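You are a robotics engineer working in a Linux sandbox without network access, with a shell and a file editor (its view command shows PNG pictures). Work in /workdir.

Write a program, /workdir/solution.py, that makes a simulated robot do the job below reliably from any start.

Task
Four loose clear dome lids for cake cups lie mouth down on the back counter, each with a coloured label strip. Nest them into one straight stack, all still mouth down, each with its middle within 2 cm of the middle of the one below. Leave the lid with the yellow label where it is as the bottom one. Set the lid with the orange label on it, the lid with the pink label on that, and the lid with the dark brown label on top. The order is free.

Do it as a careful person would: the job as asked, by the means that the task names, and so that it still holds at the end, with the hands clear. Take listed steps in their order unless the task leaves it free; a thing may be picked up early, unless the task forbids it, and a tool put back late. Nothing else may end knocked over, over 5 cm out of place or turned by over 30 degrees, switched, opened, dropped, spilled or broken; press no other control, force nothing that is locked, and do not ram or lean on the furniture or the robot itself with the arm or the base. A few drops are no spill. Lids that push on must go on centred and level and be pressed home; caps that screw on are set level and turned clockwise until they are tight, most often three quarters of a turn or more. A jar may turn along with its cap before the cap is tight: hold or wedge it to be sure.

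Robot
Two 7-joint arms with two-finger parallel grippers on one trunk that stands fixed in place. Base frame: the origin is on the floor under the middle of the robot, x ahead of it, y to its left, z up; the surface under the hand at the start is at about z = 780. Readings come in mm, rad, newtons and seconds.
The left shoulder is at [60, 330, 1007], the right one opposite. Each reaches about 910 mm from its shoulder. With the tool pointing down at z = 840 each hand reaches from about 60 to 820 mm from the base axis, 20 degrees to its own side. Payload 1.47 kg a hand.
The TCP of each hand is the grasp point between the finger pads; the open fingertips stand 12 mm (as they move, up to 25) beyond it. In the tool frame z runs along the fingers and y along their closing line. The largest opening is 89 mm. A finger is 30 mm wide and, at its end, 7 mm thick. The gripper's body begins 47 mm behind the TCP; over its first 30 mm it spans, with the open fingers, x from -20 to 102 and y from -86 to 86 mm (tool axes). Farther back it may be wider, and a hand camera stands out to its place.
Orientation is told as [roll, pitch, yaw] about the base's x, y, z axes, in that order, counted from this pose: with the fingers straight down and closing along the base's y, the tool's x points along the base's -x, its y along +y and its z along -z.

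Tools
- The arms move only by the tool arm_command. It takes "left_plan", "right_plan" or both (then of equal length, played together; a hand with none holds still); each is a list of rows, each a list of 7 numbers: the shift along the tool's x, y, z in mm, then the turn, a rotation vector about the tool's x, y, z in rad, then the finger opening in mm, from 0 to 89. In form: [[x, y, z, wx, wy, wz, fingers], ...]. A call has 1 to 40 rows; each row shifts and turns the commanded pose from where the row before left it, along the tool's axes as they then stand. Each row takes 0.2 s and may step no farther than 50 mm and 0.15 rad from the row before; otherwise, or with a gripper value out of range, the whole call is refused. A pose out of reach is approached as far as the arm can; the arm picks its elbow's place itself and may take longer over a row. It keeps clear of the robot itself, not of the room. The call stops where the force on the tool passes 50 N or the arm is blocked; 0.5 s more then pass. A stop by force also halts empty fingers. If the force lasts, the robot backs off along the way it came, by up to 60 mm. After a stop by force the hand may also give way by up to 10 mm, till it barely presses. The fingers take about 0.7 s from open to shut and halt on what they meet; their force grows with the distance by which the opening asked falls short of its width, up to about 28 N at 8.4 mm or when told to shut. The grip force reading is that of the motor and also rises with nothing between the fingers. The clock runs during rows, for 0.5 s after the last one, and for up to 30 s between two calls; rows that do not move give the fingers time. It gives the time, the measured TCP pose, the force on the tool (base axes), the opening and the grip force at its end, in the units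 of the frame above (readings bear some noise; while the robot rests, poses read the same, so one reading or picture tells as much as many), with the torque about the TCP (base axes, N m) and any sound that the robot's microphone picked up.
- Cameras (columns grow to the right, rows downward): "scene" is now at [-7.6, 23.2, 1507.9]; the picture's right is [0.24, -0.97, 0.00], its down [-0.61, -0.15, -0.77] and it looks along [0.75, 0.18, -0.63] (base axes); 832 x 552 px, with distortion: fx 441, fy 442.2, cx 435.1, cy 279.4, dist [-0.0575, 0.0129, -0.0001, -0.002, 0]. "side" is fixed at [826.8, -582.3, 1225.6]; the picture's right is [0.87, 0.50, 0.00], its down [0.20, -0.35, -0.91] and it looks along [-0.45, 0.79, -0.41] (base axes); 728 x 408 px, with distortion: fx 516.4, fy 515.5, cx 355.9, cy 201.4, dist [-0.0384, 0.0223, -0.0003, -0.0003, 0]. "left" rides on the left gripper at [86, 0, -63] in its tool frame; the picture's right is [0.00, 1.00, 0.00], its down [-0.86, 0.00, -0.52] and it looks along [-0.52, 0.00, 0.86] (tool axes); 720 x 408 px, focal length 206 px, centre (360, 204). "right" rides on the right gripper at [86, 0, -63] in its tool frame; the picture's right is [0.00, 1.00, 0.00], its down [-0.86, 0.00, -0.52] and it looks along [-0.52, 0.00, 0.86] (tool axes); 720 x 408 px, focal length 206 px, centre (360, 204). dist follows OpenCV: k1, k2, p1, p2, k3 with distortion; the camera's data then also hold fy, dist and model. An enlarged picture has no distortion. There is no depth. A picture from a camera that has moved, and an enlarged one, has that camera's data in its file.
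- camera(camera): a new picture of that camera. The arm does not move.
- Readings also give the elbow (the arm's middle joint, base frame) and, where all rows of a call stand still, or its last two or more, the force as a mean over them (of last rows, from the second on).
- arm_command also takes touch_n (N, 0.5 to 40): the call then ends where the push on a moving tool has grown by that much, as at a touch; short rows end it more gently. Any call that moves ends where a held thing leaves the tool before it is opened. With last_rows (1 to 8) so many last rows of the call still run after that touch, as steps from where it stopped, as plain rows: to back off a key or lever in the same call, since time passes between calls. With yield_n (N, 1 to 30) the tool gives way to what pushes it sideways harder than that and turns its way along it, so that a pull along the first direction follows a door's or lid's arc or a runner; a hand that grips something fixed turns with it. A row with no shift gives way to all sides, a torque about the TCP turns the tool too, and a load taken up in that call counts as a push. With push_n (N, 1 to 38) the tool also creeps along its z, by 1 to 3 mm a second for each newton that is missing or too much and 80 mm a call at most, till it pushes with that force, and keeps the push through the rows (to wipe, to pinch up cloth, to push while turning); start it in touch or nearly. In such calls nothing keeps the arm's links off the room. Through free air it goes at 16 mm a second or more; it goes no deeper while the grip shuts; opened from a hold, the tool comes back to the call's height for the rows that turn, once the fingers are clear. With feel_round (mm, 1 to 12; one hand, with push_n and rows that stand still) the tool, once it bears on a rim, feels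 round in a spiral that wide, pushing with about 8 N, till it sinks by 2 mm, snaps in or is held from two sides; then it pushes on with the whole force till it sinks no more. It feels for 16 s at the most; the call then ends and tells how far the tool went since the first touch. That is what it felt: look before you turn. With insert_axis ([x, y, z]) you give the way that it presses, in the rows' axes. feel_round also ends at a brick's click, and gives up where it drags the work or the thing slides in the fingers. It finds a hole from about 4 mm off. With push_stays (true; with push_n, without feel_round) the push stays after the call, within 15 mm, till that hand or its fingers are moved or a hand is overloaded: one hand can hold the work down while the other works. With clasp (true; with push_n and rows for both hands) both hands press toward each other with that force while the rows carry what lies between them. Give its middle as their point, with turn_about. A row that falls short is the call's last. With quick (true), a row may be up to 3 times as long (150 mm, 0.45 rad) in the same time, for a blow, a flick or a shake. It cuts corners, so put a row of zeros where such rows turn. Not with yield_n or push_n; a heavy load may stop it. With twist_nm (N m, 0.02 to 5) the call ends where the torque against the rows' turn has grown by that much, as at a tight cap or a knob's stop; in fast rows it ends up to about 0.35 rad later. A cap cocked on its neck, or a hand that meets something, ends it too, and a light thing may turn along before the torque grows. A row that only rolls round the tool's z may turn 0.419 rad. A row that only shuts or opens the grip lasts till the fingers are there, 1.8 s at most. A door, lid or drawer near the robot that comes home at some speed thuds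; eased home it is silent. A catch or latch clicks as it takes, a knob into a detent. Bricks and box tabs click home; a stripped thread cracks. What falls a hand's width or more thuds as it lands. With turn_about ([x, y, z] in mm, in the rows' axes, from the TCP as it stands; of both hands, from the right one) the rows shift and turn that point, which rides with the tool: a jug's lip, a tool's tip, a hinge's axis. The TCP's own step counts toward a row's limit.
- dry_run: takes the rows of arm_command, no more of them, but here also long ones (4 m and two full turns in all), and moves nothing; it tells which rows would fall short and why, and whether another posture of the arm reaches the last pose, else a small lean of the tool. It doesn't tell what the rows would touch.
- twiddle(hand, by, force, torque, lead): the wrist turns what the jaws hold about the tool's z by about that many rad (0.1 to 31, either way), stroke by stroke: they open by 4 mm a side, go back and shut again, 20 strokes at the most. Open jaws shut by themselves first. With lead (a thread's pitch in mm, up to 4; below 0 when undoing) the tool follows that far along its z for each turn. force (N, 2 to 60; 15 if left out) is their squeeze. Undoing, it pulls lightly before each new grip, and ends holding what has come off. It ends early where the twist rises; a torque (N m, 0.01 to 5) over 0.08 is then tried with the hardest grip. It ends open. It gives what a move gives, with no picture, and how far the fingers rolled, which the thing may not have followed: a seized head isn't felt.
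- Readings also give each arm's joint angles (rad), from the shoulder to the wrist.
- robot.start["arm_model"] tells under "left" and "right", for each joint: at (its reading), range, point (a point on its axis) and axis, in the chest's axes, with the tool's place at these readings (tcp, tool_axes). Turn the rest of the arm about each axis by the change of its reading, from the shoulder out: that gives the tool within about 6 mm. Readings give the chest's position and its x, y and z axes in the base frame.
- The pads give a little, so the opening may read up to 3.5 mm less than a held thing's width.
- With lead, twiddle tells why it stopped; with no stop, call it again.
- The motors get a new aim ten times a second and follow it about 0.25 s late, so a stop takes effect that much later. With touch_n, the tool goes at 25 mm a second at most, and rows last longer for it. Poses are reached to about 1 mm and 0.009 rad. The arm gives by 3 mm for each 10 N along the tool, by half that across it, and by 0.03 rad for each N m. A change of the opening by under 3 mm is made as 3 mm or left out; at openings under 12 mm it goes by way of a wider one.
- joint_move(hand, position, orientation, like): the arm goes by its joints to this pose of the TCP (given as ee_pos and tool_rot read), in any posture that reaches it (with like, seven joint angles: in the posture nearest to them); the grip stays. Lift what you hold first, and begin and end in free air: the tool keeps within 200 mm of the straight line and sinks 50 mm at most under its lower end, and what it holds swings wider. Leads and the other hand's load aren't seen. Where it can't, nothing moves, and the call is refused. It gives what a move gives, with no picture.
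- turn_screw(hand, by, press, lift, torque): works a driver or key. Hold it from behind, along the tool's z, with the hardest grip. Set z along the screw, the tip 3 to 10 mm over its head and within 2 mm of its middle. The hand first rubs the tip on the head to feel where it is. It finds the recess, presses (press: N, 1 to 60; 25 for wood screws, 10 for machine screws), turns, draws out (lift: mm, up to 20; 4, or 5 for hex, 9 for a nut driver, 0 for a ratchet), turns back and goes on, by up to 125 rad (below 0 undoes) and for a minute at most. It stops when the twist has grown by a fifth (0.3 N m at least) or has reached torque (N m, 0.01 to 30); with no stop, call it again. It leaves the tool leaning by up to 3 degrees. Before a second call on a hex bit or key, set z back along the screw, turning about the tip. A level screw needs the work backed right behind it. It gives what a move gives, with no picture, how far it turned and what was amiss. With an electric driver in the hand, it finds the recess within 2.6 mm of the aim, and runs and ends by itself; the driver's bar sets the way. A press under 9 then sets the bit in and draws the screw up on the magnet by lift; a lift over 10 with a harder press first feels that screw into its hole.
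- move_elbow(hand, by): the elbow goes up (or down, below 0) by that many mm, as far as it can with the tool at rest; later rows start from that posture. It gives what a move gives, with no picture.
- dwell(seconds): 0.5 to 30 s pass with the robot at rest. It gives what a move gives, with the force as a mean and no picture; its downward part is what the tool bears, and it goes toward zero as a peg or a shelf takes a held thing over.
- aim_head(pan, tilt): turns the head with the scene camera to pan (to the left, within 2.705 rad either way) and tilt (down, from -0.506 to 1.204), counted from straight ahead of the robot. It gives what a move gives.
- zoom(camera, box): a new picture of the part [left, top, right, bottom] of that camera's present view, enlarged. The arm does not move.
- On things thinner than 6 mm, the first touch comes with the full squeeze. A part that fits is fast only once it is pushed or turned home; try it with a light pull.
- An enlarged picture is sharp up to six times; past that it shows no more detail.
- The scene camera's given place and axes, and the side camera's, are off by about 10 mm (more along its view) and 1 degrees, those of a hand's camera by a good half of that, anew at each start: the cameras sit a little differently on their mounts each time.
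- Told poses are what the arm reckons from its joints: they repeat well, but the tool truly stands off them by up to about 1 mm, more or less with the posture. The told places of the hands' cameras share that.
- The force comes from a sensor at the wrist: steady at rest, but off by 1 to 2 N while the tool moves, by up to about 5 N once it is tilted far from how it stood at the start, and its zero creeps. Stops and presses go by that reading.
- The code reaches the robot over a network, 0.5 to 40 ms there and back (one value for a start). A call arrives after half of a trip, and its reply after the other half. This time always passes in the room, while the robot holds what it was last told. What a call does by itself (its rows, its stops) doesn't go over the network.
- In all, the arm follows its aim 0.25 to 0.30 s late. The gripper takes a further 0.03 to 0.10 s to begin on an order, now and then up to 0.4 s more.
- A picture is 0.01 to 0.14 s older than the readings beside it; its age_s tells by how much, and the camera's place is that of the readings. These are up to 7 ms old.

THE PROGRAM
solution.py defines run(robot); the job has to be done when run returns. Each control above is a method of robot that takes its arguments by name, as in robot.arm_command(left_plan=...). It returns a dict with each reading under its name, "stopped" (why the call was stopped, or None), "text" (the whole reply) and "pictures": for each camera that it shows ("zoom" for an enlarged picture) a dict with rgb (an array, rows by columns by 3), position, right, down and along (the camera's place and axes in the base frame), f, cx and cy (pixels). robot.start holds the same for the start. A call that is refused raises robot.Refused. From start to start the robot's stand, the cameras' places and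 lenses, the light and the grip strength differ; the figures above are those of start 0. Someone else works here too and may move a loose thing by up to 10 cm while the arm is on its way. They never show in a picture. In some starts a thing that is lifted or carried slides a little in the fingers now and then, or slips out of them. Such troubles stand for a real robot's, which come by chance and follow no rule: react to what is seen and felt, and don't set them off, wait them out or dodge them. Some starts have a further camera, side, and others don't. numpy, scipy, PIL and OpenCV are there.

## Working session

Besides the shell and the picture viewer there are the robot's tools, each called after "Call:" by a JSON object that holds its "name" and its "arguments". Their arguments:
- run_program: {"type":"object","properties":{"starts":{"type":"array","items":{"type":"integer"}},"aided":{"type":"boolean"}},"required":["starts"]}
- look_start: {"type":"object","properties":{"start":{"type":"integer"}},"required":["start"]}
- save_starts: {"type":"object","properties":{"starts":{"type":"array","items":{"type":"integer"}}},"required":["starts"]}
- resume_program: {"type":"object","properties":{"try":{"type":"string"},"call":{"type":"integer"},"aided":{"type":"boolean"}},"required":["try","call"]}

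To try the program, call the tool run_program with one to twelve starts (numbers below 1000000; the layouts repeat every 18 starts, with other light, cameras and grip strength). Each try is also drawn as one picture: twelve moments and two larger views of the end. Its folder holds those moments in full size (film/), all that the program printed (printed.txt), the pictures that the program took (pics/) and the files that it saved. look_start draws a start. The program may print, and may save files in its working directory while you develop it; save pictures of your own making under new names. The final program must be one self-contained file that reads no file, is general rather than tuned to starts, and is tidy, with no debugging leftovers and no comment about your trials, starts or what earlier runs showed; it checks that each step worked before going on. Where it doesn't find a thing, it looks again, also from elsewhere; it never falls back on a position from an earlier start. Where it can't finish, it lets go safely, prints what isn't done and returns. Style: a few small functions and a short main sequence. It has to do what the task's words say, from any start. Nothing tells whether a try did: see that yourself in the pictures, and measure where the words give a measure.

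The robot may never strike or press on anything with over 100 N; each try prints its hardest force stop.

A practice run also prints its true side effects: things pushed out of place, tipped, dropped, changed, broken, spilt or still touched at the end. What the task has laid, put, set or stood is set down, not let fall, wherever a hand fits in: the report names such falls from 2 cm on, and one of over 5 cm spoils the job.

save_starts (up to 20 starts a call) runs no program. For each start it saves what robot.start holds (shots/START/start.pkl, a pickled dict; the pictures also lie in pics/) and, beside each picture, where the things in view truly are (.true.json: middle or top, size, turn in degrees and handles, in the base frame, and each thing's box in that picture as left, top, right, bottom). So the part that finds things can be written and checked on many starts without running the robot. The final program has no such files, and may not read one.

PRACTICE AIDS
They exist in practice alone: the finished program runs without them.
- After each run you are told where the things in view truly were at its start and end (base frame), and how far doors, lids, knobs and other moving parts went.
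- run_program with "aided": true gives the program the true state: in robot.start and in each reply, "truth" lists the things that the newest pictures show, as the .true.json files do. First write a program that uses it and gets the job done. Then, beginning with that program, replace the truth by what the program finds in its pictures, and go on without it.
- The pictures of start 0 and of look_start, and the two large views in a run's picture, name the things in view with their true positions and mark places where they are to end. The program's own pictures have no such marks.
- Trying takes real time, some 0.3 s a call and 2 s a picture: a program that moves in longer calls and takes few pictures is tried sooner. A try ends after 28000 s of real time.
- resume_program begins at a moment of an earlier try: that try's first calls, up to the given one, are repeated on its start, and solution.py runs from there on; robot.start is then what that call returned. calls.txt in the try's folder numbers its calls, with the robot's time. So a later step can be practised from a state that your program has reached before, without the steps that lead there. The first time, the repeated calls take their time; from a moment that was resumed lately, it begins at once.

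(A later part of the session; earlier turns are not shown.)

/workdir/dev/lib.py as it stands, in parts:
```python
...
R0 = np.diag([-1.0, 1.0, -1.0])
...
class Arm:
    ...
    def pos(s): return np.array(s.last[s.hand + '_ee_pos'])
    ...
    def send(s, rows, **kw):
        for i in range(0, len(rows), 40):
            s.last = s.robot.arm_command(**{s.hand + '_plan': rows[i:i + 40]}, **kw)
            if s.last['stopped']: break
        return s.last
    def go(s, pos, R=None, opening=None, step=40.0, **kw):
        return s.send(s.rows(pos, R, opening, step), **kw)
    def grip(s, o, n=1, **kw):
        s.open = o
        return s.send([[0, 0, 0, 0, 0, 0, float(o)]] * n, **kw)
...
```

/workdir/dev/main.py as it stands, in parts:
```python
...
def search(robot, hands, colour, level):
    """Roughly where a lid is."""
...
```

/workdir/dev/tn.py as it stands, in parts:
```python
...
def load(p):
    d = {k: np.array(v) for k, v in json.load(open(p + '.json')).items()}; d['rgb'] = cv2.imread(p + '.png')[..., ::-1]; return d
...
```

```bash
cd /workdir && ls dev runs; cat dev/lib.py; for r in 001 002 003 004; do echo == $r; tail -n +75 runs/${r}_start*/solution.py | head -50; cut -c1-200 runs/${r}_start*/printed.txt | head -40; done 2>/dev/null | head -230; python -c "
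import json,glob
d=json.load(open(glob.glob('shots/0/pics/*scene*.true.json')[0])); print(d if isinstance(d,dict) else d[0])" | cut -c1-900
```

```text
dev:
col.py
dbg.py
fing.py
geom.pkl
geom.py
lib.py
log.py
main.py
mont.py
sq.py
t1.py
t2.py
t3.py
t4.py
t5.py
t6.py
tn.py

runs:
002_start0
003_start0
004_start0
005_start0
006_start0
007_start0
008_start0
009_start0
010_start0
011_start0
011_start1
011_start2
011_start3
012_start10
012_start11
012_start12
012_start13
012_start14
012_start15
012_start4
012_start5
012_start6
012_start7
012_start8
012_start9
import numpy as np, pickle, time
from scipy.spatial.transform import Rotation as Rot
R0 = np.diag([-1.0, 1.0, -1.0])
def rmat(rpy): return Rot.from_euler('xyz', rpy).as_matrix() @ R0
class Arm:
    def __init__(s, robot, hand):
        s.robot, s.hand = robot, hand
        s.last = robot.start
        s.open = min(89.0, robot.start[hand + '_opening'])
    @property
    def pos(s): return np.array(s.last[s.hand + '_ee_pos'])
    @property
    def R(s): return rmat(s.last[s.hand + '_tool_rot'])
    def rows(s, pos, R=None, opening=None, step=40.0, turn=0.12):
        p0, Ra = s.pos, s.R
        R = Ra if R is None else R
        if opening is not None: s.open = opening
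        rv = Rot.from_matrix(Ra.T @ R).as_rotvec()
        d = np.asarray(pos, float) - p0
        n = int(max(1, np.ceil(np.linalg.norm(d) / step), np.ceil(np.linalg.norm(rv) / turn)))
        out = []
        for i in range(n):
            Ri = Ra @ Rot.from_rotvec(rv * i / n).as_matrix()
            out.append([*map(float, Ri.T @ d / n), *map(float, rv / n), float(s.open)])
        return out
    def send(s, rows, **kw):
        for i in range(0, len(rows), 40):
            s.last = s.robot.arm_command(**{s.hand + '_plan': rows[i:i + 40]}, **kw)
            if s.last['stopped']: break
        return s.last
    def go(s, pos, R=None, opening=None, step=40.0, **kw):
        return s.send(s.rows(pos, R, opening, step), **kw)
    def grip(s, o, n=1, **kw):
        s.open = o
        return s.send([[0, 0, 0, 0, 0, 0, float(o)]] * n, **kw)
    def show(s, tag='', name=None):
        r = s.last; h = s.hand
        t = [(o['name'][:5], o['centre'], o['tilt'], o['yaw'], o['foot_top_z']) for o in r.get('truth', []) if 'lid' in o['name'] and (name is None or name in o['name'])]
        print(tag, 't', r['time'], r[h + '_ee_pos'], r[h + '_tool_rot'], 'F', r[h + '_ft_force'], 'op', r[h + '_opening'], 'gf', r[h + '_grip_force'], r['stopped'], t)
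def truth(r, name):
    for o in r['truth']:
        if name in o['name']: return np.array(o['centre'])
def zoom_on(A, p, half):
    cam = A.pos + A.R @ [86, 0, -63]
    d = np.asarray(p, float) - cam
    v = np.array([[0, 1, 0], [-0.856, 0, -0.517], [-0.517, 0, 0.856]]) @ (A.R.T @ d)
    u, w = 360 + 206 * v[0] / v[2], 204 + 206 * v[1] / v[2]
    hh = float(np.clip(206 * half / v[2], 34, 200)); hw = hh * 720 / 408
    u = np.clip(u, hw, 720 - hw); w = np.clip(w, hh, 408 - hh)
    r = A.robot.zoom(camera=A.hand, box=[int(u - hw), int(w - hh), int(u + hw), int(w + hh)])
    return r
== 001
== 002
[{'name': 'carrot dome lid', 'centre': [538.0, 284.0, 798.0], 'size': [111.0, 111.0, 37.0], 'yaw': -88.0, 'tilt': 0, 'foot_top_z': [780.0, 817.0]}, {'name': 'confetti dome lid', 'centre': [546.0, 84.0
['Refused', 'start']
4.81 times; it has an f, cx and cy of its own
{'position': array([ 354.8,  302.6, 1103.8]), 'right': array([-1.9e-03,  1.0e+00, -8.0e-04]), 'down': array([0.8551, 0.002 , 0.5184]), 'along': array([ 5.184e-01,  3.000e-04, -8.551e-01]), 'f': 1200.1
== 003
time: 2.1
left_ee_pos: [399.7, 284.0, 900.2]
left_tool_rot: [0.0, -0.798, -0.005]
left_ft_force: [0.5, 0.9, 0.4]
left_torque: [-0.04, 0.05, -0.13]
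left_opening: 88.7
left_grip_force: 0.1
left_joint angles: [0.93, -1.187, -1.082, 3.067, -1.883, 0.824, -1.829]
left_elbow: [-59.9, 568.1, 1139.0]
right_ee_pos: [376.9, -105.5, 1075.9]
right_tool_rot: [0.0, 0.0, 0.002]
right_ft_force: [0.0, -0.4, 0.2]
right_torque: [0.06, 0.0, 0.0]
right_opening: 88.7
right_grip_force: 0.0
right_joint angles: [0.939, -0.319, -0.269, 2.04, -0.084, 1.41, -2.447]
right_elbow: [44.9, -374.0, 1301.1]
left joints allow a turn about the tool's z of: [3.142, -5.236]
chest position: [-0.0, 0.0, 1006.9]
chest axes: [[1.0, 0.0001, 0.0], [-0.0001, 1.0, 0.0], [0.0, 0.0, 1.0]]
head pan, tilt: [0.241, 0.684] []
 t 2.1 [399.7, 284.0, 900.2] [0.0, -0.798, -0.005] F [0.5, 0.9, 0.4] op 88.7 gf 0.1 None [('carro', [538.0, 284.0, 798.0], 0, -88.0, [780.0, 817.0]), ('confe', [546.0, 84.0, 798.0], 0, -88.0, [780.0, 
 t 3.0 [400.7, 284.4, 839.5] [0.002, -0.806, 0.005] F [0.3, 0.1, 0.2] op 88.7 gf 0.1 None [('carro', [538.0, 284.0, 798.0], 0, -88.0, [780.0, 817.0]), ('confe', [546.0, 84.0, 798.0], 0, -88.0, [780.0,
 t 7.0 [537.8, 285.0, 879.2] [0.004, 0.0, 0.0] F [0.4, 0.5, 0.2] op 88.7 gf 0.0 None [('carro', [538.0, 284.0, 798.0], 0, -88.0, [780.0, 817.0]), ('confe', [546.0, 84.0, 798.0], 0, -88.0, [780.0, 817.
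 t 8.2 [624.3, 283.6, 880.1] [0.002, 0.002, 0.0] F [0.1, 0.1, 0.3] op 88.7 gf 0.0 None [('carro', [538.0, 284.0, 798.0], 0, -88.0, [780.0, 817.0]), ('confe', [546.0, 84.0, 798.0], 0, -88.0, [780.0, 81
== 004
table 89 t 7.2 [538.1, 434.6, 792.6] [-0.002, -0.007, 0.0] F [0.3, -0.1, 0.6] op 88.7 gf 0.3 stopped in row 14 (left hand): the force on the tool changed by as much as was asked; the commanded pose no
   dwell t 8.2 [538.1, 434.7, 792.6] [-0.002, -0.007, 0.0] F [0.3, 0.0, 0.5] op 88.7 gf 0.2 None [('carro', [538.0, 284.0, 798.0], 0, -88.0, [780.0, 817.0])]
table 70 t 12.2 [537.9, 433.3, 799.1] [-0.002, 0.002, 0.0] F [-0.1, -0.1, 0.7] op 69.5 gf 0.2 stopped in row 10 (left hand): the force on the tool changed by as much as was asked; the commanded pose n
   dwell t 13.2 [538.0, 433.4, 799.1] [-0.002, 0.002, 0.0] F [-0.3, 0.1, 0.5] op 69.5 gf 0.2 None [('carro', [538.0, 284.0, 798.0], 0, -88.0, [780.0, 817.0])]
table 55 t 17.4 [538.1, 433.7, 802.2] [-0.002, 0.002, 0.0] F [0.2, 0.1, 0.7] op 54.7 gf 0.0 stopped in row 8 (left hand): the force on the tool changed by as much as was asked; the commanded pose now 
   dwell t 18.4 [538.3, 433.9, 802.2] [-0.002, 0.002, 0.0] F [0.3, 0.0, 0.7] op 54.7 gf 0.1 None [('carro', [538.0, 284.0, 798.0], 0, -88.0, [780.0, 817.0])]
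table 20 t 22.3 [538.1, 434.2, 805.4] [0.002, -0.005, 0.0] F [0.2, 0.2, 0.6] op 19.6 gf 0.0 stopped in row 7 (left hand): the force on the tool changed by as much as was asked; the commanded pose now 
   dwell t 23.3 [538.1, 434.2, 805.5] [0.002, -0.005, 0.0] F [0.2, 0.0, 0.5] op 19.6 gf 0.0 None [('carro', [538.0, 284.0, 798.0], 0, -88.0, [780.0, 817.0])]
lid 20 t 30.1 [538.9, 283.3, 841.8] [0.002, 0.002, 0.002] F [0.4, 0.4, 0.6] op 19.6 gf 0.1 stopped in row 6 (left hand): the force on the tool changed by as much as was asked; the commanded pose now l
   dwell t 31.1 [538.5, 284.2, 842.3] [0.002, 0.002, 0.002] F [0.3, 0.2, 0.4] op 19.6 gf 0.0 None [('carro', [538.0, 284.0, 798.0], 0, -88.0, [780.0, 817.0])]
lid 45 t 36.5 [537.9, 283.4, 840.2] [0.002, 0.002, -0.007] F [0.1, 0.0, 0.2] op 44.9 gf 0.0 stopped in row 7 (left hand): the force on the tool changed by as much as was asked; the commanded pose now 
   dwell t 37.5 [538.1, 283.5, 840.5] [0.002, 0.002, -0.007] F [0.1, 0.1, 0.5] op 44.9 gf 0.0 None [('carro', [538.0, 284.0, 798.0], 0, -88.0, [780.0, 817.0])]
lid 52 t 42.6 [538.1, 284.2, 839.2] [-0.007, 0.0, 0.002] F [0.0, -0.2, 0.0] op 51.7 gf 0.1 stopped in row 7 (left hand): the force on the tool changed by as much as was asked; the commanded pose now l
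   dwell t 43.7 [538.1, 284.2, 839.6] [-0.007, 0.0, 0.002] F [0.1, -0.1, 0.2] op 51.7 gf 0.6 None [('carro', [538.0, 284.0, 798.0], 0, -88.0, [780.0, 817.0])]
lid 58 t 49.0 [538.5, 283.7, 836.7] [0.002, -0.002, -0.002] F [0.3, 0.0, -0.3] op 58.0 gf 0.4 stopped in row 9 (left hand): the force on the tool changed by as much as was asked; the commanded pose no
   dwell t 50.1 [538.6, 283.7, 836.8] [0.004, -0.002, -0.002] F [0.2, -0.1, -0.3] op 58.0 gf 0.0 None [('carro', [538.0, 284.0, 799.0], 0, -88.0, [781.0, 818.0])]
lid 64 t 55.5 [538.9, 283.8, 837.3] [-0.007, 0.003, 0.0] F [0.4, 0.1, 0.3] op 63.9 gf 0.1 stopped in row 8 (left hand): the force on the tool changed by as much as was asked; the commanded pose now li
   dwell t 56.5 [539.0, 283.7, 837.4] [-0.007, 0.003, 0.0] F [0.4, -0.2, 0.1] op 63.9 gf 0.0 None [('carro', [539.0, 290.0, 798.0], 0, -89.0, [780.0, 817.0])]
lid 70 t 63.0 [539.4, 289.6, 826.7] [0.0, 0.005, 0.0] F [0.1, 0.4, 1.1] op 70.0 gf 0.5 stopped in row 15 (left hand): the force on the tool changed by as much as was asked; the commanded pose now lies
   dwell t 64.0 [539.2, 290.8, 826.8] [0.0, 0.005, 0.0] F [0.2, 0.2, 0.8] op 70.0 gf 0.2 None [('carro', [539.0, 291.0, 798.0], 0, -89.0, [780.0, 817.0])]
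lid 76 t 70.8 [540.0, 290.3, 822.0] [0.002, -0.002, 0.0] F [0.1, 0.1, 1.0] op 76.0 gf 0.3 stopped in row 16 (left hand): the force on the tool changed by as much as was asked; the commanded pose now l
   dwell t 71.8 [540.1, 290.3, 822.1] [0.002, -0.002, 0.0] F [0.2, -0.1, 0.4] op 76.0 gf 0.4 None [('carro', [539.0, 291.0, 798.0], 0, -89.0, [780.0, 817.0])]
lid 82 t 79.3 [539.5, 291.0, 817.2] [-0.003, 0.002, 0.0] F [0.3, 0.2, 0.3] op 81.9 gf 0.2 stopped in row 19 (left hand): the force on the tool changed by as much as was asked; the commanded pose now l
   dwell t 80.3 [539.6, 291.1, 817.3] [-0.002, 0.002, 0.0] F [0.3, 0.3, 0.0] op 81.9 gf 0.1 None [('carro', [538.0, 291.0, 798.0], 0, -89.0, [780.0, 817.0])]
lid 89 t 88.4 [537.9, 290.9, 809.6] [0.0, 0.002, 0.0] F [0.5, 0.4, 0.5] op 88.7 gf 0.4 stopped in row 22 (left hand): the force on the tool changed by as much as was asked; the commanded pose now lies
   dwell t 89.5 [538.0, 290.8, 809.8] [0.0, 0.002, 0.0] F [0.4, 0.6, 0.6] op 89.2 gf 0.1 None [('carro', [539.0, 291.0, 799.0], 0, -88.0, [780.0, 817.0])]
{'time_s': 0.0, 'things': [{'name': 'carrot dome lid', 'centre': [538.0, 284.0, 798.0], 'size': [111.0, 111.0, 37.0], 'yaw': -88.0, 'tilt': 0, 'foot_top_z': [780.0, 817.0], 'box': [352, 349, 406, 395]}, {'name': 'confetti dome lid', 'centre': [546.0, 84.0, 798.0], 'size': [111.0, 111.0, 37.0], 'yaw': -88.0, 'tilt': 0, 'foot_top_z': [780.0, 817.0], 'box': [449, 363, 503, 413]}, {'name': 'strawberries and cream dome lid', 'centre': [553.0, -116.0, 798.0], 'size': [111.0, 111.0, 37.0], 'yaw': -88.0, 'tilt': 0, 'foot_top_z': [780.0, 817.0], 'box': [550, 378, 610, 430]}, {'name': 'smores dome lid', 'centre': [692.0, 190.0, 798.0], 'size': [111.0, 111.0, 37.0], 'yaw': -88.0, 'tilt': 0, 'foot_top_z': [780.0, 817.0], 'box':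 [417, 308, 465, 347]}, {'name': 'top back counter drawer', 'centre': [624.0, 418.0, 674.0], 'handles': [[376.0, 409.0, 688.0]], 'moves': 'slides', 'axis': [-1.0, -0.04, 0.0],
```

```bash
cd /workdir && cat > dev/t7.py <<'EOF'

def fl(w): return np.sqrt(55.0**2-(w/2-9)**2)-29.5
def tr(r):
    for o in r['truth']:
        if 'carrot' in o['name']: return o
def run(robot):
    A=Arm(robot,'left')
    A.last=robot.joint_move(hand='left',position=[530,200,950],orientation=[0,0,0],like=[0.8, 0.45, -0.4, 1.8, 0.2, 1.0, -2.7])
    home=np.array(tr(A.last)['centre']) if tr(A.last) else np.array(tr(robot.start)['centre'])
    A.go([home[0],home[1],870],R0,89)
    for h,order,w in [(33,51,54),(34.3,51,54),(34.3,55,56),(33,55,56),(34.3,47,51),(33,47,51),(19,80,84),(19,84,86),(22,76,80),(33,51,54),(34.3,55,56),(19,80,84)]:
        p=np.array(tr(A.last)['centre'],float)
        A.go([p[0],p[1],860],R0,89 if order>60 else 74)
        A.go([p[0],p[1],780+h+fl(w)+8],R0)
        A.go([p[0],p[1],780+h+fl(w)],R0,step=4)
        out=[]
        def note(tag):
            o=tr(A.last); r=A.last
            out.append(f"{tag}: op{r['left_opening']} gf{r['left_grip_force']} Fz{r['left_ft_force'][2]} rel{(np.array(o['centre'])-A.pos+[0,0,-18+fl(r['left_opening'])]).round(0)} t{o['tilt']} y{o['yaw']} {(r['stopped'] or '')[25:60]}")
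            return r['stopped']
        A.grip(order); note('shut')
        z0=A.pos[2]
        A.go(A.pos+[0,0,15],step=8); lost=note('lift')
        for k in range(3):
            if lost: break
            A.send([[0,0,-10,0,0,0,order],[0,40,0,0,0,0,order],[0,-40,0,0,0,0,order],[0,40,0,0,0,0,order],[0,-40,0,0,0,0,order],[-40,0,0,0,0,0,order],[40,0,0,0,0,0,order],[0,0,-30,0,0,0,order],[0,0,30,0,0,0,order],[0,0,10,0,0,0,order]]*2)
            lost=note('shake')
        if not lost:
            A.go([home[0],home[1],z0+3],step=6); note('down')
        A.grip(89 if order>60 else 74); note('open')
        print('==',h,order); print('\n'.join(out))
        A.go([*A.pos[:2],860])
EOF
cat dev/lib.py dev/t7.py > solution.py
```

```text
(no output)
```

Call:
{"name": "run_program", "arguments": {"starts": [0], "aided": true}}

```text
start 0: the program ran to its end; ended at 226 s after 126 calls; force stops 0; side effects: none; picture: runs/013_start0/film.png
truly, at the start (base frame, mm): carrot dome lid middle [538.0, 284.0, 798.0], turned -88.0 degrees; confetti dome lid middle [546.0, 84.0, 798.0], turned -88.0 degrees; strawberries and cream dome lid middle [553.0, -116.0, 798.0], turned -88.0 degrees; smores dome lid middle [692.0, 190.0, 798.0], turned -88.0 degrees; top back counter drawer middle [624.0, 418.0, 674.0], slid to 0.0 (shut 0.0, open 475.0)
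truly, at the end (base frame, mm): carrot dome lid middle [538.0, 287.0, 798.0], turned -88.0 degrees; confetti dome lid middle [546.0, 84.0, 798.0], turned -88.0 degrees; strawberries and cream dome lid middle [553.0, -116.0, 798.0], turned -88.0 degrees; smores dome lid middle [692.0, 190.0, 798.0], turned -88.0 degrees; top back counter drawer middle [624.0, 418.0, 674.0], slid to 0.0 (shut 0.0, open 475.0); upper middle back counter drawer middle [624.0, 418.0, 555.0], slid to 0.0 (shut 0.0, open 475.0); dotted jumbo gift mug middle [888.0, 286.0, 948.0], turned -123.0 degrees; dotted jumbo gift mug middle [898.0, 452.0, 948.0], turned -73.0 degrees; dotted jumbo gift mug middle [904.0, 46.0, 948.0], turned -98.0 degrees
truly, parts that move: top back counter drawer slides from 0 (shut) to 475 (open) mm: 0 at the start, 0 to 0 on the way, 0 at the end; upper middle back counter drawer slides from 0 (shut) to 475 (open) mm: 0 at the start, 0 to 0 on the way, 0 at the end; lower middle back counter drawer slides from 0 (shut) to 475 (open) mm: 0 at the start, 0 to 0 on the way, 0 at the end
 t0 y-87.0 
== 33 47
shut: op50.3 gf8.9 Fz3.3 rel[ -0.   0. -33.] t0 y-87.0 
lift: op50.3 gf8.8 Fz-0.2 rel[ -1.  -0. -34.] t0 y-87.0 
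shake: op50.3 gf8.5 Fz0.3 rel[ -1.   0. -34.] t0 y-87.0 
shake: op50.3 gf8.6 Fz0.6 rel[ -0.   0. -34.] t0 y-87.0 
shake: op50.3 gf8.4 Fz0.5 rel[ -1.  -0. -34.] t0 y-87.0 
down: op50.3 gf7.8 Fz-0.2 rel[ -1.  -0. -34.] t0 y-87.0 
open: op73.6 gf0.0 Fz-0.2 rel[ -1.  -0. -43.] t0 y-87.0 
== 19 80
shut: op81.9 gf6.6 Fz1.3 rel[ -0.  -0. -18.] t0 y-87.0 
lift: op81.3 gf4.1 Fz0.0 rel[  0.   0. -18.] t0 y-87.0 
shake: op81.3 gf4.5 Fz0.1 rel[ -0.   0. -18.] t0 y-87.0 
shake: op81.3 gf3.7 Fz0.1 rel[  0.  -0. -18.] t0 y-87.0 
shake: op81.3 gf3.5 Fz0.3 rel[  0.   0. -17.] t0 y-87.0 
down: op81.3 gf4.3 Fz0.3 rel[  0.   0. -18.] t0 y-87.0 
open: op88.7 gf0.0 Fz0.4 rel[ -1.  -1. -24.] t0 y-88.0 
== 19 84
shut: op85.2 gf3.3 Fz0.7 rel[  0.  -0. -17.] t0 y-88.0 
lift: op84.8 gf2.3 Fz-0.4 rel[  1.  -0. -17.] t0 y-88.0 
shake: op84.8 gf1.6 Fz0.2 rel[  0.   0. -17.] t0 y-88.0 
shake: op84.8 gf1.9 Fz0.2 rel[  1.   0. -17.] t0 y-88.0 
shake: op84.8 gf2.1 Fz-0.1 rel[  0.   0. -17.] t0 y-88.0 
down: op84.8 gf1.7 Fz0.1 rel[  0.   0. -17.] t0 y-88.0 
open: op88.4 gf0.0 Fz0.0 rel[  1.  -1. -22.] t0 y-88.0 
== 22 76
shut: op76.8 gf2.9 Fz6.2 rel[ -0.   0. -24.] t0 y-88.0 
lift: op75.7 gf0.0 Fz0.4 rel[ -1.   0. -27.] t0 y-88.0 nd): the held thing left the tool; 
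open: op88.4 gf0.1 Fz0.3 rel[ -1.   0. -32.] t0 y-88.0 
== 33 51
shut: op53.6 gf7.7 Fz2.8 rel[  1.   0. -34.] t0 y-88.0 
lift: op52.9 gf4.5 Fz-0.4 rel[  0.   0. -33.] t0 y-88.0 
shake: op52.9 gf4.2 Fz-0.1 rel[  0.   0. -34.] t0 y-88.0 
shake: op52.9 gf4.8 Fz0.4 rel[  0.   0. -33.] t0 y-88.0 
shake: op52.9 gf4.5 Fz0.2 rel[  0.   0. -34.] t0 y-88.0 
down: op52.9 gf4.2 Fz0.0 rel[  0.   0. -33.] t0 y-88.0 
open: op74.0 gf0.1 Fz0.0 rel[  0.   1. -42.] t0 y-88.0 
== 34.3 55
shut: op55.3 gf0.2 Fz1.5 rel[ -0.   0. -36.] t0 y-88.0 nd): the held thing left the tool; 
lift: op55.3 gf0.1 Fz0.0 rel[ -0.   1. -50.] t0 y-88.0 
shake: op55.3 gf0.0 Fz0.1 rel[ -0.   1. -50.] t0 y-88.0 
shake: op55.3 gf0.0 Fz0.5 rel[ -0.   1. -50.] t0 y-88.0 
shake: op55.3 gf0.0 Fz0.1 rel[ -0.   1. -50.] t0 y-88.0 
down: op55.3 gf0.0 Fz0.0 rel[  0.   2. -38.] t0 y-88.0 
open: op74.0 gf0.1 Fz0.0 rel[  0.   2. -43.] t0 y-88.0 
== 19 80
shut: op81.3 gf3.0 Fz6.7 rel[ -1.   0. -22.] t0 y-88.0 
lift: op80.1 gf0.1 Fz0.2 rel[ -1.   1. -33.] t0 y-88.0 nd): the held thing left the tool; 
open: op88.7 gf0.1 Fz0.2 rel[ -1.   1. -36.] t0 y-88.0
```

```bash
cd /workdir && cat runs/013_start0/printed.txt | head -70
```

```text
== 33 51
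shut: op54.1 gf7.3 Fz2.4 rel[  1.  -0. -34.] t0 y-88.0 
lift: op52.9 gf5.1 Fz0.1 rel[  0.  -1. -33.] t0 y-88.0 
shake: op52.9 gf4.3 Fz0.6 rel[  0.  -0. -33.] t0 y-88.0 
shake: op52.9 gf4.2 Fz0.3 rel[  0.  -1. -34.] t0 y-88.0 
shake: op52.9 gf4.7 Fz0.0 rel[  1.  -1. -33.] t0 y-88.0 
down: op52.9 gf4.9 Fz0.1 rel[  1.  -0. -34.] t0 y-88.0 
open: op73.6 gf0.0 Fz0.1 rel[  1.   0. -40.] t0 y-88.0 
== 34.3 51
shut: op52.9 gf4.6 Fz1.5 rel[ -0.   0. -33.] t0 y-88.0 
lift: op52.4 gf4.1 Fz-0.3 rel[  1.  -0. -33.] t0 y-88.0 
shake: op52.4 gf4.3 Fz0.3 rel[  0.  -0. -33.] t0 y-88.0 
shake: op52.4 gf3.8 Fz0.6 rel[  1.  -0. -33.] t0 y-88.0 
shake: op52.4 gf3.8 Fz-0.1 rel[  0.   0. -33.] t0 y-88.0 
down: op52.4 gf4.0 Fz0.0 rel[  0.   0. -34.] t0 y-88.0 
open: op74.0 gf0.1 Fz0.1 rel[  0.   0. -42.] t0 y-88.0 
== 34.3 55
shut: op55.3 gf0.5 Fz0.4 rel[ -0.   1. -36.] t0 y-88.0 nd): the held thing left the tool; 
lift: op54.7 gf0.1 Fz0.1 rel[  0.   2. -50.] t0 y-88.0 
shake: op54.7 gf0.0 Fz-0.2 rel[ -0.   1. -50.] t0 y-88.0 
shake: op54.7 gf0.0 Fz0.4 rel[  1.   1. -51.] t0 y-88.0 
shake: op54.7 gf0.1 Fz0.3 rel[  0.   1. -50.] t0 y-88.0 
down: op54.7 gf0.1 Fz0.4 rel[  0.   2. -39.] t0 y-88.0 
open: op74.0 gf0.0 Fz0.3 rel[  1.   2. -44.] t0 y-88.0 
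== 33 55
shut: op56.4 gf4.0 Fz3.5 rel[  1.  -0. -33.] t0 y-87.0 
lift: op55.6 gf2.0 Fz-0.3 rel[  0.   0. -33.] t0 y-87.0 
shake: op55.6 gf1.2 Fz0.2 rel[  1.   1. -34.] t0 y-87.0 
shake: op55.6 gf1.3 Fz0.3 rel[  1.  -0. -34.] t0 y-87.0 
shake: op55.6 gf1.3 Fz0.4 rel[  0.   1. -33.] t0 y-87.0 
down: op55.6 gf1.5 Fz0.2 rel[  1.  -0. -34.] t0 y-87.0 
open: op73.6 gf0.0 Fz0.1 rel[  1.   1. -40.] t0 y-87.0 
== 34.3 47
shut: op46.4 gf0.0 Fz1.8 rel[  0.   0. -35.] t0 y-87.0 
lift: op46.4 gf0.1 Fz0.0 rel[  1.   0. -49.] t0 y-87.0 
shake: op46.4 gf0.1 Fz0.6 rel[  1.   0. -49.] t0 y-87.0 
shake: op46.4 gf0.0 Fz0.6 rel[  0.   0. -49.] t0 y-87.0 
shake: op46.4 gf0.0 Fz-0.1 rel[  0.   1. -49.] t0 y-87.0 
down: op46.4 gf0.0 Fz0.1 rel[  1.   1. -39.] t0 y-87.0 
open: op73.6 gf0.0 Fz0.0 rel[  1.   1. -45.] t0 y-87.0 
== 33 47
shut: op50.3 gf8.9 Fz3.3 rel[ -0.   0. -33.] t0 y-87.0 
lift: op50.3 gf8.8 Fz-0.2 rel[ -1.  -0. -34.] t0 y-87.0 
shake: op50.3 gf8.5 Fz0.3 rel[ -1.   0. -34.] t0 y-87.0 
shake: op50.3 gf8.6 Fz0.6 rel[ -0.   0. -34.] t0 y-87.0 
shake: op50.3 gf8.4 Fz0.5 rel[ -1.  -0. -34.] t0 y-87.0 
down: op50.3 gf7.8 Fz-0.2 rel[ -1.  -0. -34.] t0 y-87.0 
open: op73.6 gf0.0 Fz-0.2 rel[ -1.  -0. -43.] t0 y-87.0 
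== 19 80
shut: op81.9 gf6.6 Fz1.3 rel[ -0.  -0. -18.] t0 y-87.0 
lift: op81.3 gf4.1 Fz0.0 rel[  0.   0. -18.] t0 y-87.0 
shake: op81.3 gf4.5 Fz0.1 rel[ -0.   0. -18.] t0 y-87.0 
shake: op81.3 gf3.7 Fz0.1 rel[  0.  -0. -18.] t0 y-87.0 
shake: op81.3 gf3.5 Fz0.3 rel[  0.   0. -17.] t0 y-87.0 
down: op81.3 gf4.3 Fz0.3 rel[  0.   0. -18.] t0 y-87.0 
open: op88.7 gf0.0 Fz0.4 rel[ -1.  -1. -24.] t0 y-88.0 
== 19 84
shut: op85.2 gf3.3 Fz0.7 rel[  0.  -0. -17.] t0 y-88.0 
lift: op84.8 gf2.3 Fz-0.4 rel[  1.  -0. -17.] t0 y-88.0 
shake: op84.8 gf1.6 Fz0.2 rel[  0.   0. -17.] t0 y-88.0 
shake: op84.8 gf1.9 Fz0.2 rel[  1.   0. -17.] t0 y-88.0 
shake: op84.8 gf2.1 Fz-0.1 rel[  0.   0. -17.] t0 y-88.0 
down: op84.8 gf1.7 Fz0.1 rel[  0.   0. -17.] t0 y-88.0 
open: op88.4 gf0.0 Fz0.0 rel[  1.  -1. -22.] t0 y-88.0 
== 22 76
shut: op76.8 gf2.9 Fz6.2 rel[ -0.   0. -24.] t0 y-88.0 
lift: op75.7 gf0.0 Fz0.4 rel[ -1.   0. -27.] t0 y-88.0 nd): the held thing left the tool; 
open: op88.4 gf0.1 Fz0.3 rel[ -1.   0. -32.] t0 y-88.0 
== 33 51
shut: op53.6 gf7.7 Fz2.8 rel[  1.   0. -34.] t0 y-88.0 
```

```bash
cd /workdir && cat > dev/t8.py <<'EOF'

def fl(w): return np.sqrt(55.0**2-(w/2-9)**2)-29.5
K={}
def upd(r):
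    for o in r.get('truth',[]):
        for n in ('carrot','confetti'):
            if n in o['name']: K[n]=o
def run(robot):
    A=Arm(robot,'left'); upd(robot.start)
    A.last=robot.joint_move(hand='left',position=[530,200,950],orientation=[0,0,0],like=[0.8, 0.45, -0.4, 1.8, 0.2, 1.0, -2.7])
    def C(n): upd(A.last); return np.array(K[n]['centre'],float)-[0,0,18]
    def note(tag):
        r=A.last; c,y=C('carrot'),C('confetti')
        return f"{tag}: op{r['left_opening']} gf{r['left_grip_force']} Fz{r['left_ft_force'][2]} rel{c-y} t{K['carrot']['tilt']} Y{y[:2]} {(r['stopped'] or '')[28:70]}"
    rng=np.random.default_rng(int(robot.start['left_ee_pos'][0]*10))
    A.go([*C('carrot')[:2],870],R0,74)
    for order,up,off in [(51,12,0),(51,12,2),(55,8,2),(51,12,4),(55,8,4),(51,16,4),(51,12,6),(51,16,6),(51,16,8),(51,30,4),(51,30,8),(51,30,12),(51,30,16)]:
        p=C('carrot'); p[2]=780 if p[2]<786 else 793.5
        A.go([p[0],p[1],880],R0,74)
        A.go(p+[0,0,33+fl(54)+8],R0)
        A.go(p+[0,0,33+fl(54)],R0,step=4)
        A.grip(order); out=[note('shut')]
        A.go([*A.pos[:2],882],step=10)
        if A.last['stopped']: print(note('lost')); continue
        rel=A.pos-C('carrot'); rel[2]=33.5+fl(54)
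        a=rng.uniform(0,6.28)
        t=C('confetti')+rel+[off*np.cos(a),off*np.sin(a),0]
        A.go([*t[:2],882]); A.go([*t[:2],780+13.5+up+rel[2]],step=3); out.append(note('low'))
        A.grip(74); out.append(note('open'))
        A.go([*A.pos[:2],880]); out.append(note('up'))
        print('==',order,up,off); print('\n'.join(out))
        if K['carrot']['tilt']>4: break
EOF
cat dev/lib.py dev/t8.py > solution.py
```

```text
(no output)
```

Call:
{"name": "run_program", "arguments": {"starts": [0,4,6], "aided": true}}

```text
start 0: the program ran to its end; ended at 44 s after 38 calls; force stops 1, the hardest at 137 N; side effects: none; picture: runs/014_start0/film.png
truly, at the start (base frame, mm): carrot dome lid middle [538.0, 284.0, 798.0], turned -88.0 degrees; confetti dome lid middle [546.0, 84.0, 798.0], turned -88.0 degrees; strawberries and cream dome lid middle [553.0, -116.0, 798.0], turned -88.0 degrees; smores dome lid middle [692.0, 190.0, 798.0], turned -88.0 degrees; top back counter drawer middle [624.0, 418.0, 674.0], slid to 0.0 (shut 0.0, open 475.0)
truly, at the end (base frame, mm): carrot dome lid middle [578.0, 93.0, 818.0], turned -59.0 degrees; confetti dome lid middle [584.0, 68.0, 798.0], turned -59.0 degrees; strawberries and cream dome lid middle [553.0, -116.0, 798.0], turned -88.0 degrees; smores dome lid middle [692.0, 190.0, 798.0], turned -88.0 degrees; dotted jumbo gift mug middle [904.0, 46.0, 948.0], turned -98.0 degrees; dotted jumbo gift mug middle [888.0, 286.0, 948.0], turned -123.0 degrees; top back counter drawer middle [624.0, 418.0, 674.0], slid to 0.0 (shut 0.0, open 475.0); dotted jumbo gift mug middle [923.0, -207.0, 948.0], turned -68.0 degrees
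truly, parts that move: top back counter drawer slides from 0 (shut) to 475 (open) mm: 0 at the start, 0 to 0 on the way, 0 at the end; upper middle back counter drawer slides from 0 (shut) to 475 (open) mm: 0 at the start, 0 to 0 on the way, 0 at the end; lower middle back counter drawer slides from 0 (shut) to 475 (open) mm: 0 at the start, 0 to 0 on the way, 0 at the end; left gift cupboard door turns from 0 (shut) to 94 (open) degrees: 0 at the start, 0 to 0 on the way, 0 at the end
== 51 12 0
shut: op53.2 gf5.4 Fz2.5 rel[ -7. 199.   0.] t0 Y[546.  84.] 
low: op52.9 gf3.5 Fz0.1 rel[ 0. -1. 25.] t0 Y[546.  84.] 
open: op74.5 gf0.0 Fz0.0 rel[ 0.  0. 14.] t0 Y[546.  84.] 
up: op74.5 gf0.0 Fz-0.3 rel[ 0.  0. 14.] t0 Y[546.  84.] 
== 51 12 2
shut: op55.3 gf11.7 Fz5.2 rel[ 0.  0. 17.] t0 Y[548.  84.] 
low: op52.4 gf4.3 Fz0.2 rel[ 0. -2. 25.] t2 Y[548.  86.] 
open: op74.0 gf0.0 Fz0.3 rel[ 0.  0. 15.] t1 Y[548.  86.] 
up: op74.0 gf0.2 Fz0.3 rel[ 0.  0. 14.] t0 Y[548.  86.] 
== 55 8 2
shut: op57.1 gf6.3 Fz5.1 rel[ 0.  0. 14.] t0 Y[548.  86.] 
low: op55.3 gf0.1 Fz0.0 rel[ 1.  0. 14.] t1 Y[567.  88.] : the held thing left the tool; the comman
open: op74.0 gf0.0 Fz0.0 rel[ 0.  0. 14.] t0 Y[567.  88.] 
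up: op74.0 gf0.1 Fz0.3 rel[ 0.  0. 14.] t0 Y[567.  88.] 
== 51 12 4
shut: op52.4 gf2.7 Fz5.8 rel[-9. 27. 19.] t23 Y[586.  67.] : the force on the tool passed its limit a
low: op50.8 gf0.6 Fz3.1 rel[-6. 26. 19.] t23 Y[584.  68.] 
open: op73.6 gf0.0 Fz0.1 rel[-6. 25. 20.] t23 Y[584.  68.] 
up: op73.6 gf0.0 Fz-0.5 rel[-6. 25. 20.] t23 Y[584.  68.]

start 4: the program ran to its end; ended at 37 s after 29 calls; force stops 2, the hardest at 131 N; side effects: cup confetti/cap was pushed out of place; picture: runs/014_start4/film.png
truly, at the start (base frame, mm): carrot dome lid middle [460.0, 219.0, 798.0], turned -85.0 degrees; confetti dome lid middle [477.0, 20.0, 798.0], turned -85.0 degrees; strawberries and cream dome lid middle [493.0, -180.0, 798.0], turned -85.0 degrees; smores dome lid middle [618.0, 132.0, 798.0], turned -85.0 degrees; dotted jumbo gift mug middle [809.0, 238.0, 948.0], turned -120.0 degrees; top back counter drawer middle [540.0, 357.0, 674.0], slid to 0.0 (shut 0.0, open 475.0)
truly, at the end (base frame, mm): carrot dome lid middle [577.0, -6.0, 816.0], turned 42.0 degrees; confetti dome lid middle [560.0, -3.0, 798.0], turned 25.0 degrees; strawberries and cream dome lid middle [493.0, -180.0, 798.0], turned -85.0 degrees; smores dome lid middle [618.0, 132.0, 798.0], turned -85.0 degrees; dotted jumbo gift mug middle [836.0, -2.0, 948.0], turned -95.0 degrees; top back counter drawer middle [540.0, 357.0, 674.0], slid to 0.0 (shut 0.0, open 475.0); dotted jumbo gift mug middle [809.0, 238.0, 948.0], turned -120.0 degrees
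truly, parts that move: top back counter drawer slides from 0 (shut) to 475 (open) mm: 0 at the start, 0 to 0 on the way, 0 at the end; upper middle back counter drawer slides from 0 (shut) to 475 (open) mm: 0 at the start, 0 to 0 on the way, 0 at the end; lower middle back counter drawer slides from 0 (shut) to 475 (open) mm: 0 at the start, 0 to 0 on the way, 0 at the end; left gift cupboard door turns from 0 (shut) to 94 (open) degrees: 0 at the start, 0 to 0 on the way, 0 at the end
== 51 12 0
shut: op53.3 gf4.3 Fz1.8 rel[-17. 199.   0.] t0 Y[477.  20.] 
low: op52.4 gf2.8 Fz0.0 rel[ 0.  0. 26.] t0 Y[477.  20.] 
open: op74.1 gf0.0 Fz0.0 rel[ 0.  0. 15.] t1 Y[477.  19.] 
up: op74.1 gf0.0 Fz-0.3 rel[ 0.  0. 14.] t0 Y[477.  19.] 
== 51 12 2
shut: op51.1 gf0.2 Fz1.3 rel[ 0.  0. 14.] t0 Y[476.  17.] : the force on the tool passed its limit a
low: op51.1 gf0.2 Fz-0.1 rel[ 0.  0. 14.] t0 Y[476.  17.] 
open: op74.1 gf0.0 Fz0.0 rel[ 0.  0. 14.] t0 Y[476.  17.] 
up: op74.1 gf0.1 Fz-0.1 rel[ 0.  0. 14.] t0 Y[476.  17.] 
== 55 8 2
shut: op55.2 gf0.0 Fz0.6 rel[17. -3. 18.] t19 Y[560.  -3.] : the force on the tool passed its limit a
low: op55.2 gf0.1 Fz-0.3 rel[17. -3. 18.] t19 Y[560.  -3.] 
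open: op74.1 gf0.0 Fz-0.3 rel[17. -3. 18.] t19 Y[560.  -3.] 
up: op74.1 gf0.1 Fz0.2 rel[17. -3. 18.] t19 Y[560.  -3.]

start 6: the program ran to its end; ended at 85 s after 71 calls; force stops 5, the hardest at 168 N; side effects: none; picture: runs/014_start6/film.png
truly, at the start (base frame, mm): carrot dome lid middle [553.0, 274.0, 798.0], turned -88.0 degrees; confetti dome lid middle [559.0, 74.0, 798.0], turned -88.0 degrees; strawberries and cream dome lid middle [565.0, -126.0, 798.0], turned -88.0 degrees; smores dome lid middle [706.0, 178.0, 798.0], turned -88.0 degrees; top back counter drawer middle [639.0, 407.0, 674.0], slid to 0.0 (shut 0.0, open 475.0); dotted jumbo gift mug middle [902.0, 274.0, 948.0], turned -123.0 degrees
truly, at the end (base frame, mm): carrot dome lid middle [564.0, 105.0, 815.0], turned -102.0 degrees; confetti dome lid middle [559.0, 96.0, 798.0], turned -100.0 degrees; strawberries and cream dome lid middle [565.0, -126.0, 798.0], turned -88.0 degrees; smores dome lid middle [706.0, 178.0, 798.0], turned -88.0 degrees; dotted jumbo gift mug middle [917.0, 34.0, 948.0], turned -98.0 degrees; top back counter drawer middle [639.0, 407.0, 674.0], slid to 0.0 (shut 0.0, open 475.0); dotted jumbo gift mug middle [902.0, 274.0, 948.0], turned -123.0 degrees
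truly, parts that move: top back counter drawer slides from 0 (shut) to 475 (open) mm: 0 at the start, 0 to 0 on the way, 0 at the end; upper middle back counter drawer slides from 0 (shut) to 475 (open) mm: 0 at the start, 0 to 0 on the way, 0 at the end; lower middle back counter drawer slides from 0 (shut) to 475 (open) mm: 0 at the start, 0 to 0 on the way, 0 at the end; left gift cupboard door turns from 0 (shut) to 94 (open) degrees: 0 at the start, 0 to 0 on the way, 0 at the end
== 51 12 0
shut: op51.2 gf0.4 Fz3.2 rel[ -6. 200.   0.] t0 Y[559.  74.] 
low: op50.8 gf0.1 Fz-0.1 rel[ -6. 200.   0.] t0 Y[559.  74.] 
open: op74.0 gf0.1 Fz-0.1 rel[ -6. 200.   0.] t0 Y[559.  74.] 
up: op74.0 gf0.0 Fz0.1 rel[ -6. 200.   0.] t0 Y[559.  74.] 
lost: op50.3 gf0.0 Fz-0.4 rel[ -6. 200.   0.] t0 Y[559.  74.] : the held thing left the tool; the comman
== 55 8 2
shut: op55.6 gf2.6 Fz1.1 rel[ -6. 200.   1.] t0 Y[559.  74.] 
low: op55.3 gf1.8 Fz-0.4 rel[ 1.  1. 21.] t0 Y[559.  74.] 
open: op74.0 gf0.0 Fz0.1 rel[ 0.  1. 14.] t0 Y[559.  74.] 
up: op74.0 gf0.0 Fz0.3 rel[ 0.  1. 14.] t0 Y[559.  74.] 
== 51 12 4
shut: op53.6 gf11.8 Fz2.8 rel[ 1.  0. 19.] t1 Y[559.  73.] : the force on the tool passed its limit a
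low: op52.0 gf4.6 Fz-0.1 rel[-3.  2. 26.] t2 Y[558.  74.] 
open: op73.6 gf0.0 Fz0.1 rel[ 0.  1. 14.] t1 Y[558.  73.] 
up: op73.6 gf0.1 Fz-0.1 rel[ 0.  0. 14.] t0 Y[558.  73.] 
== 55 8 4
shut: op56.8 gf5.8 Fz2.7 rel[ 0.  0. 15.] t0 Y[557.  72.] : the force on the tool passed its limit a
low: op55.6 gf2.2 Fz0.4 rel[-1.  3. 22.] t1 Y[556.  74.] 
open: op74.0 gf0.1 Fz0.3 rel[ 0.  0. 14.] t0 Y[556.  74.] 
up: op74.0 gf0.0 Fz-0.4 rel[ 0.  0. 14.] t0 Y[556.  74.] 
lost: op50.3 gf0.0 Fz-0.1 rel[-1.  9. 17.] t11 Y[551.  73.] : the force on the tool passed its limit a
lost: op51.7 gf0.0 Fz-0.2 rel[ 0.  3. 15.] t5 Y[552.  83.] : the held thing left the tool; the comman
== 51 16 6
shut: op51.7 gf1.8 Fz5.4 rel[ 0. -1. 14.] t1 Y[557.  82.] 
low: op50.8 gf0.1 Fz0.0 rel[ 0.  0. 14.] t0 Y[555.  87.] 
open: op73.6 gf0.0 Fz0.1 rel[ 0.  0. 14.] t0 Y[555.  87.] 
up: op73.6 gf0.2 Fz-0.4 rel[ 0.  0. 14.] t0 Y[555.  87.] 
== 51 16 8
shut: op50.0 gf0.4 Fz2.8 rel[ 5. 10. 16.] t14 Y[559.  96.] : the force on the tool passed its limit a
low: op52.0 gf0.0 Fz0.1 rel[ 5.  9. 17.] t13 Y[559.  96.] 
open: op74.0 gf0.1 Fz0.2 rel[ 5.  9. 17.] t13 Y[559.  96.] 
up: op74.0 gf0.1 Fz0.0 rel[ 5.  9. 17.] t13 Y[559.  96.]
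```

```bash
cd /workdir && python - <<'EOF'
import re,glob
for f in sorted(glob.glob('runs/012*/log.txt')+glob.glob('runs/011*/printed.txt')):
    for l in open(f):
        m=re.findall(r'(yellow|orange|pink|brown):\(([^)]*)\)',l)
        g=re.search(r'op([\d.]+) gf',l)
        if m and (not g or float(g.group(1))>60 or float(g.group(1))<45) and not l.startswith('END'):
            m=[x for x in m if int(x[1].split(',')[2])<785]
            if m: print(f[5:17],l[:40],m)
EOF
python - <<'EOF'
import re,glob
for f in sorted(glob.glob('/workdir/runs/012*/log.txt')):
    L=[l for l in open(f)]
    out=[]
    for i,l in enumerate(L):
        if 'FIND' in l and 'ERR' in l and i>0 and 'zoom' in L[i-1] and 'scene' not in L[i-1]:
            e=re.search(r'FIND (\w+).* m ([\d.]+) ERR (\[.*\])',l); out.append(f"{e.group(1)[0]}{e.group(3)}")
    print(f[-16:-8],' '.join(re.sub(r'\s+',' ',o) for o in out[:12]))
EOF
```

```text
011_start3/p 34 t36.2 arm_c l [563.3, 58.2, 855.8] op [('yellow', '564, 58, 780, -3, 0')]
011_start3/p 35 t36.9 arm_c l [563.3, 58.3, 858.8] op [('yellow', '565, 54, 780, -4, 0')]
011_start3/p 108 t118.0 arm_c l [559.9, 41.7, 877.0]  [('yellow', '564, 52, 780, -4, 0')]
011_start3/p 126 t138.7 arm_c l [560.4, 41.0, 876.7]  [('yellow', '564, 50, 780, -4, 0')]
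012_start11/ 29 t34.6 arm_c l [524.5, 33.9, 862.5] op [('yellow', '569, 48, 780, 37, 0')]
012_start11/ 41 t47.9 arm_c l [555.7, 29.0, 866.9] op [('yellow', '571, 42, 780, 34, 0')]
_start10 o[-0.2 0. -1. ] o[ 0.2 0.9 -0.3] y[ 1.5 0.3 -0.4] o[ 0.2 0.6 -1. ] o[-2.7 0.6 2.5] p[ 0.6 -0.3 -1.2] p[ 1.4 0.1 -1.7] p[-0.6 1. -0.8] p[-1. 1.9 -1.4] p[-0.4 -0.5 0.8] o[-2.8 -3.5 2.9] p[ 0. -0. -0.]
_start11 o[ 1.3 0.1 -0.2] o[ 1.4 -0.6 -0. ] y[ 2.8 -0.6 0.2] o[ 0.7 -0.4 -0.4] o[ 11.3 -24.5 -35.7] o[ 13.6 -19.1 -42.8]
_start12 o[-0.2 0. 0.1] o[ 0.7 0.1 -0.2] y[-0.3 1.9 -0.1] o[-0.1 -0.9 -0.6] o[-1.1 0.5 1.8] p[-0.7 -0.6 -0.1] p[-0.2 0.8 0.7] o[-1.2 -2.1 1.9] p[-1. 0.3 0.3] p[-0.9 -0. 1.7] b[ 0.8 -0.3 -1.6] b[ 0.5 -0.2 -0.6]
_start13 o[0.7 0.9 0.1] o[-0.1 -0.8 -0.4] y[0.4 0.9 0.1] o[ 0.5 -0.7 0.5] o[-1.2 0.3 2.4] p[ 1.2 -0.9 0.1] p[ 1. -0. 0.2] o[-0.9 -2.9 1.5] p[ 0.6 -0.2 -0.5] p[-0.4 0.2 1.4] b[ 1.6 0.8 -1.5] b[ 1.3 -0.1 -1.7]
_start14 o[ 2.6 1. -0.2] o[ 2.3 -0.6 -1.1] y[1.4 0.6 0.3] o[ 2. 0.1 -1. ] o[ 0.9 -0.2 1.4] p[-0.2 0.1 0. ] p[-0.5 -0.2 0.4] p[ 0. -0.7 0.1] p[-0.9 -0.7 0.1] o[-1.3 -2.8 1.4] p[-0.2 -1.5 -0.1] p[-0.3 -0.4 0.6]
_start15 o[ 0.7 0.7 -0.6] o[ 0.6 0.7 -2. ] y[1.4 0.6 1.3] o[ 0.7 0.3 -1.8] o[-0.6 0.2 1.6] p[-1.3 -0.9 0.4] p[-0.8 -0.4 1.8] o[-0.4 -3.4 1.1] p[-1. 0.5 1.1] p[-2.1 -0.9 1.6] b[2.5 0.2 0.6] b[ 1.6 1. -2. ]
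2_start4 o[ 0.9 0.5 -0.8] o[ 0.3 -0. -0.4] y[ 1.3 -1.4 0.8] o[ 0.4 -0.8 -0.6] o[-1.8 -0.2 2.1] p[-0.7 1. 0.1] p[-0.7 0.1 0.8] o[-1.5 -1.9 2.7] p[-0.9 -0.5 1. ] p[-1.2 0.9 1.4] b[ 1.1 -0.9 -2.6] b[ 0.7 -0.9 -1. ]
2_start5 o[ 0.9 0.7 -1.3] o[-0.1 0.1 -2.1] o[ 0.6 -1.2 -0.5] y[0.9 0.6 0.8] o[ 0.8 -1.1 -0.8] o[ -0.7 22.2 -13.2]
2_start6 o[ 0.6 -0.3 -0.6] o[ 0.9 -0.6 -0.5] y[ 1.8 0.1 -0.9] o[ 1. -0.5 -0.4] o[-0.6 -0.7 1.1] p[ 0.1 -0.5 1. ] p[ 0.3 -0.5 0.2] o[-1.4 -4. 4. ] p[ 1.4 -1.3 -0.3] p[-0.2 -0.9 1.4] b[ 1.8 0.7 -2.3] b[ 1.1 -0. -1.6]
2_start7 o[ 0. 0.1 -0.6] o[-0.4 1.2 -0.1] y[ 1. -0.1 0.6] o[-0.7 1.5 -0.7] o[-1. 0.7 1.4] p[-0.1 0.2 -0.2] p[-0.1 0.2 -0.5] o[ 0.1 -2.8 1. ] p[ 0.2 0.7 -0.7] p[0.3 0.5 1.2] b[ 0.3 0.7 -3. ] b[ 0.8 0.8 -1.9]
2_start8 o[0.5 0.5 0.3] o[-0. -0.9 0.1] y[-0.2 0.7 0.3] o[0.6 0.1 0.4] o[-1.3 -0.2 1.7] p[-0.2 -0.4 0.4] p[ 0.2 -0.9 0.8] o[-0.7 -3.6 3.2] p[-0. -0.8 1.6] p[-0.9 -0.1 2. ] b[ 0.1 -0.4 -1.3] b[ 1.1 0. -0.6]
2_start9 o[-1. 0. -0.1] o[-0.5 0.7 1.5] y[0.1 0.4 1.5] o[-0.9 0.6 0.3] o[-2. -0.2 2.9] p[ 1.4 -1.1 -1.9] p[ 1.3 -1. -0.6] o[-0.9 -4.3 3.5] p[ 0.5 -0.8 0.5] p[ 0. -1.3 1. ] b[ 1. -0.1 -0.8] b[ 0.9 -0.1 -0.7]
```

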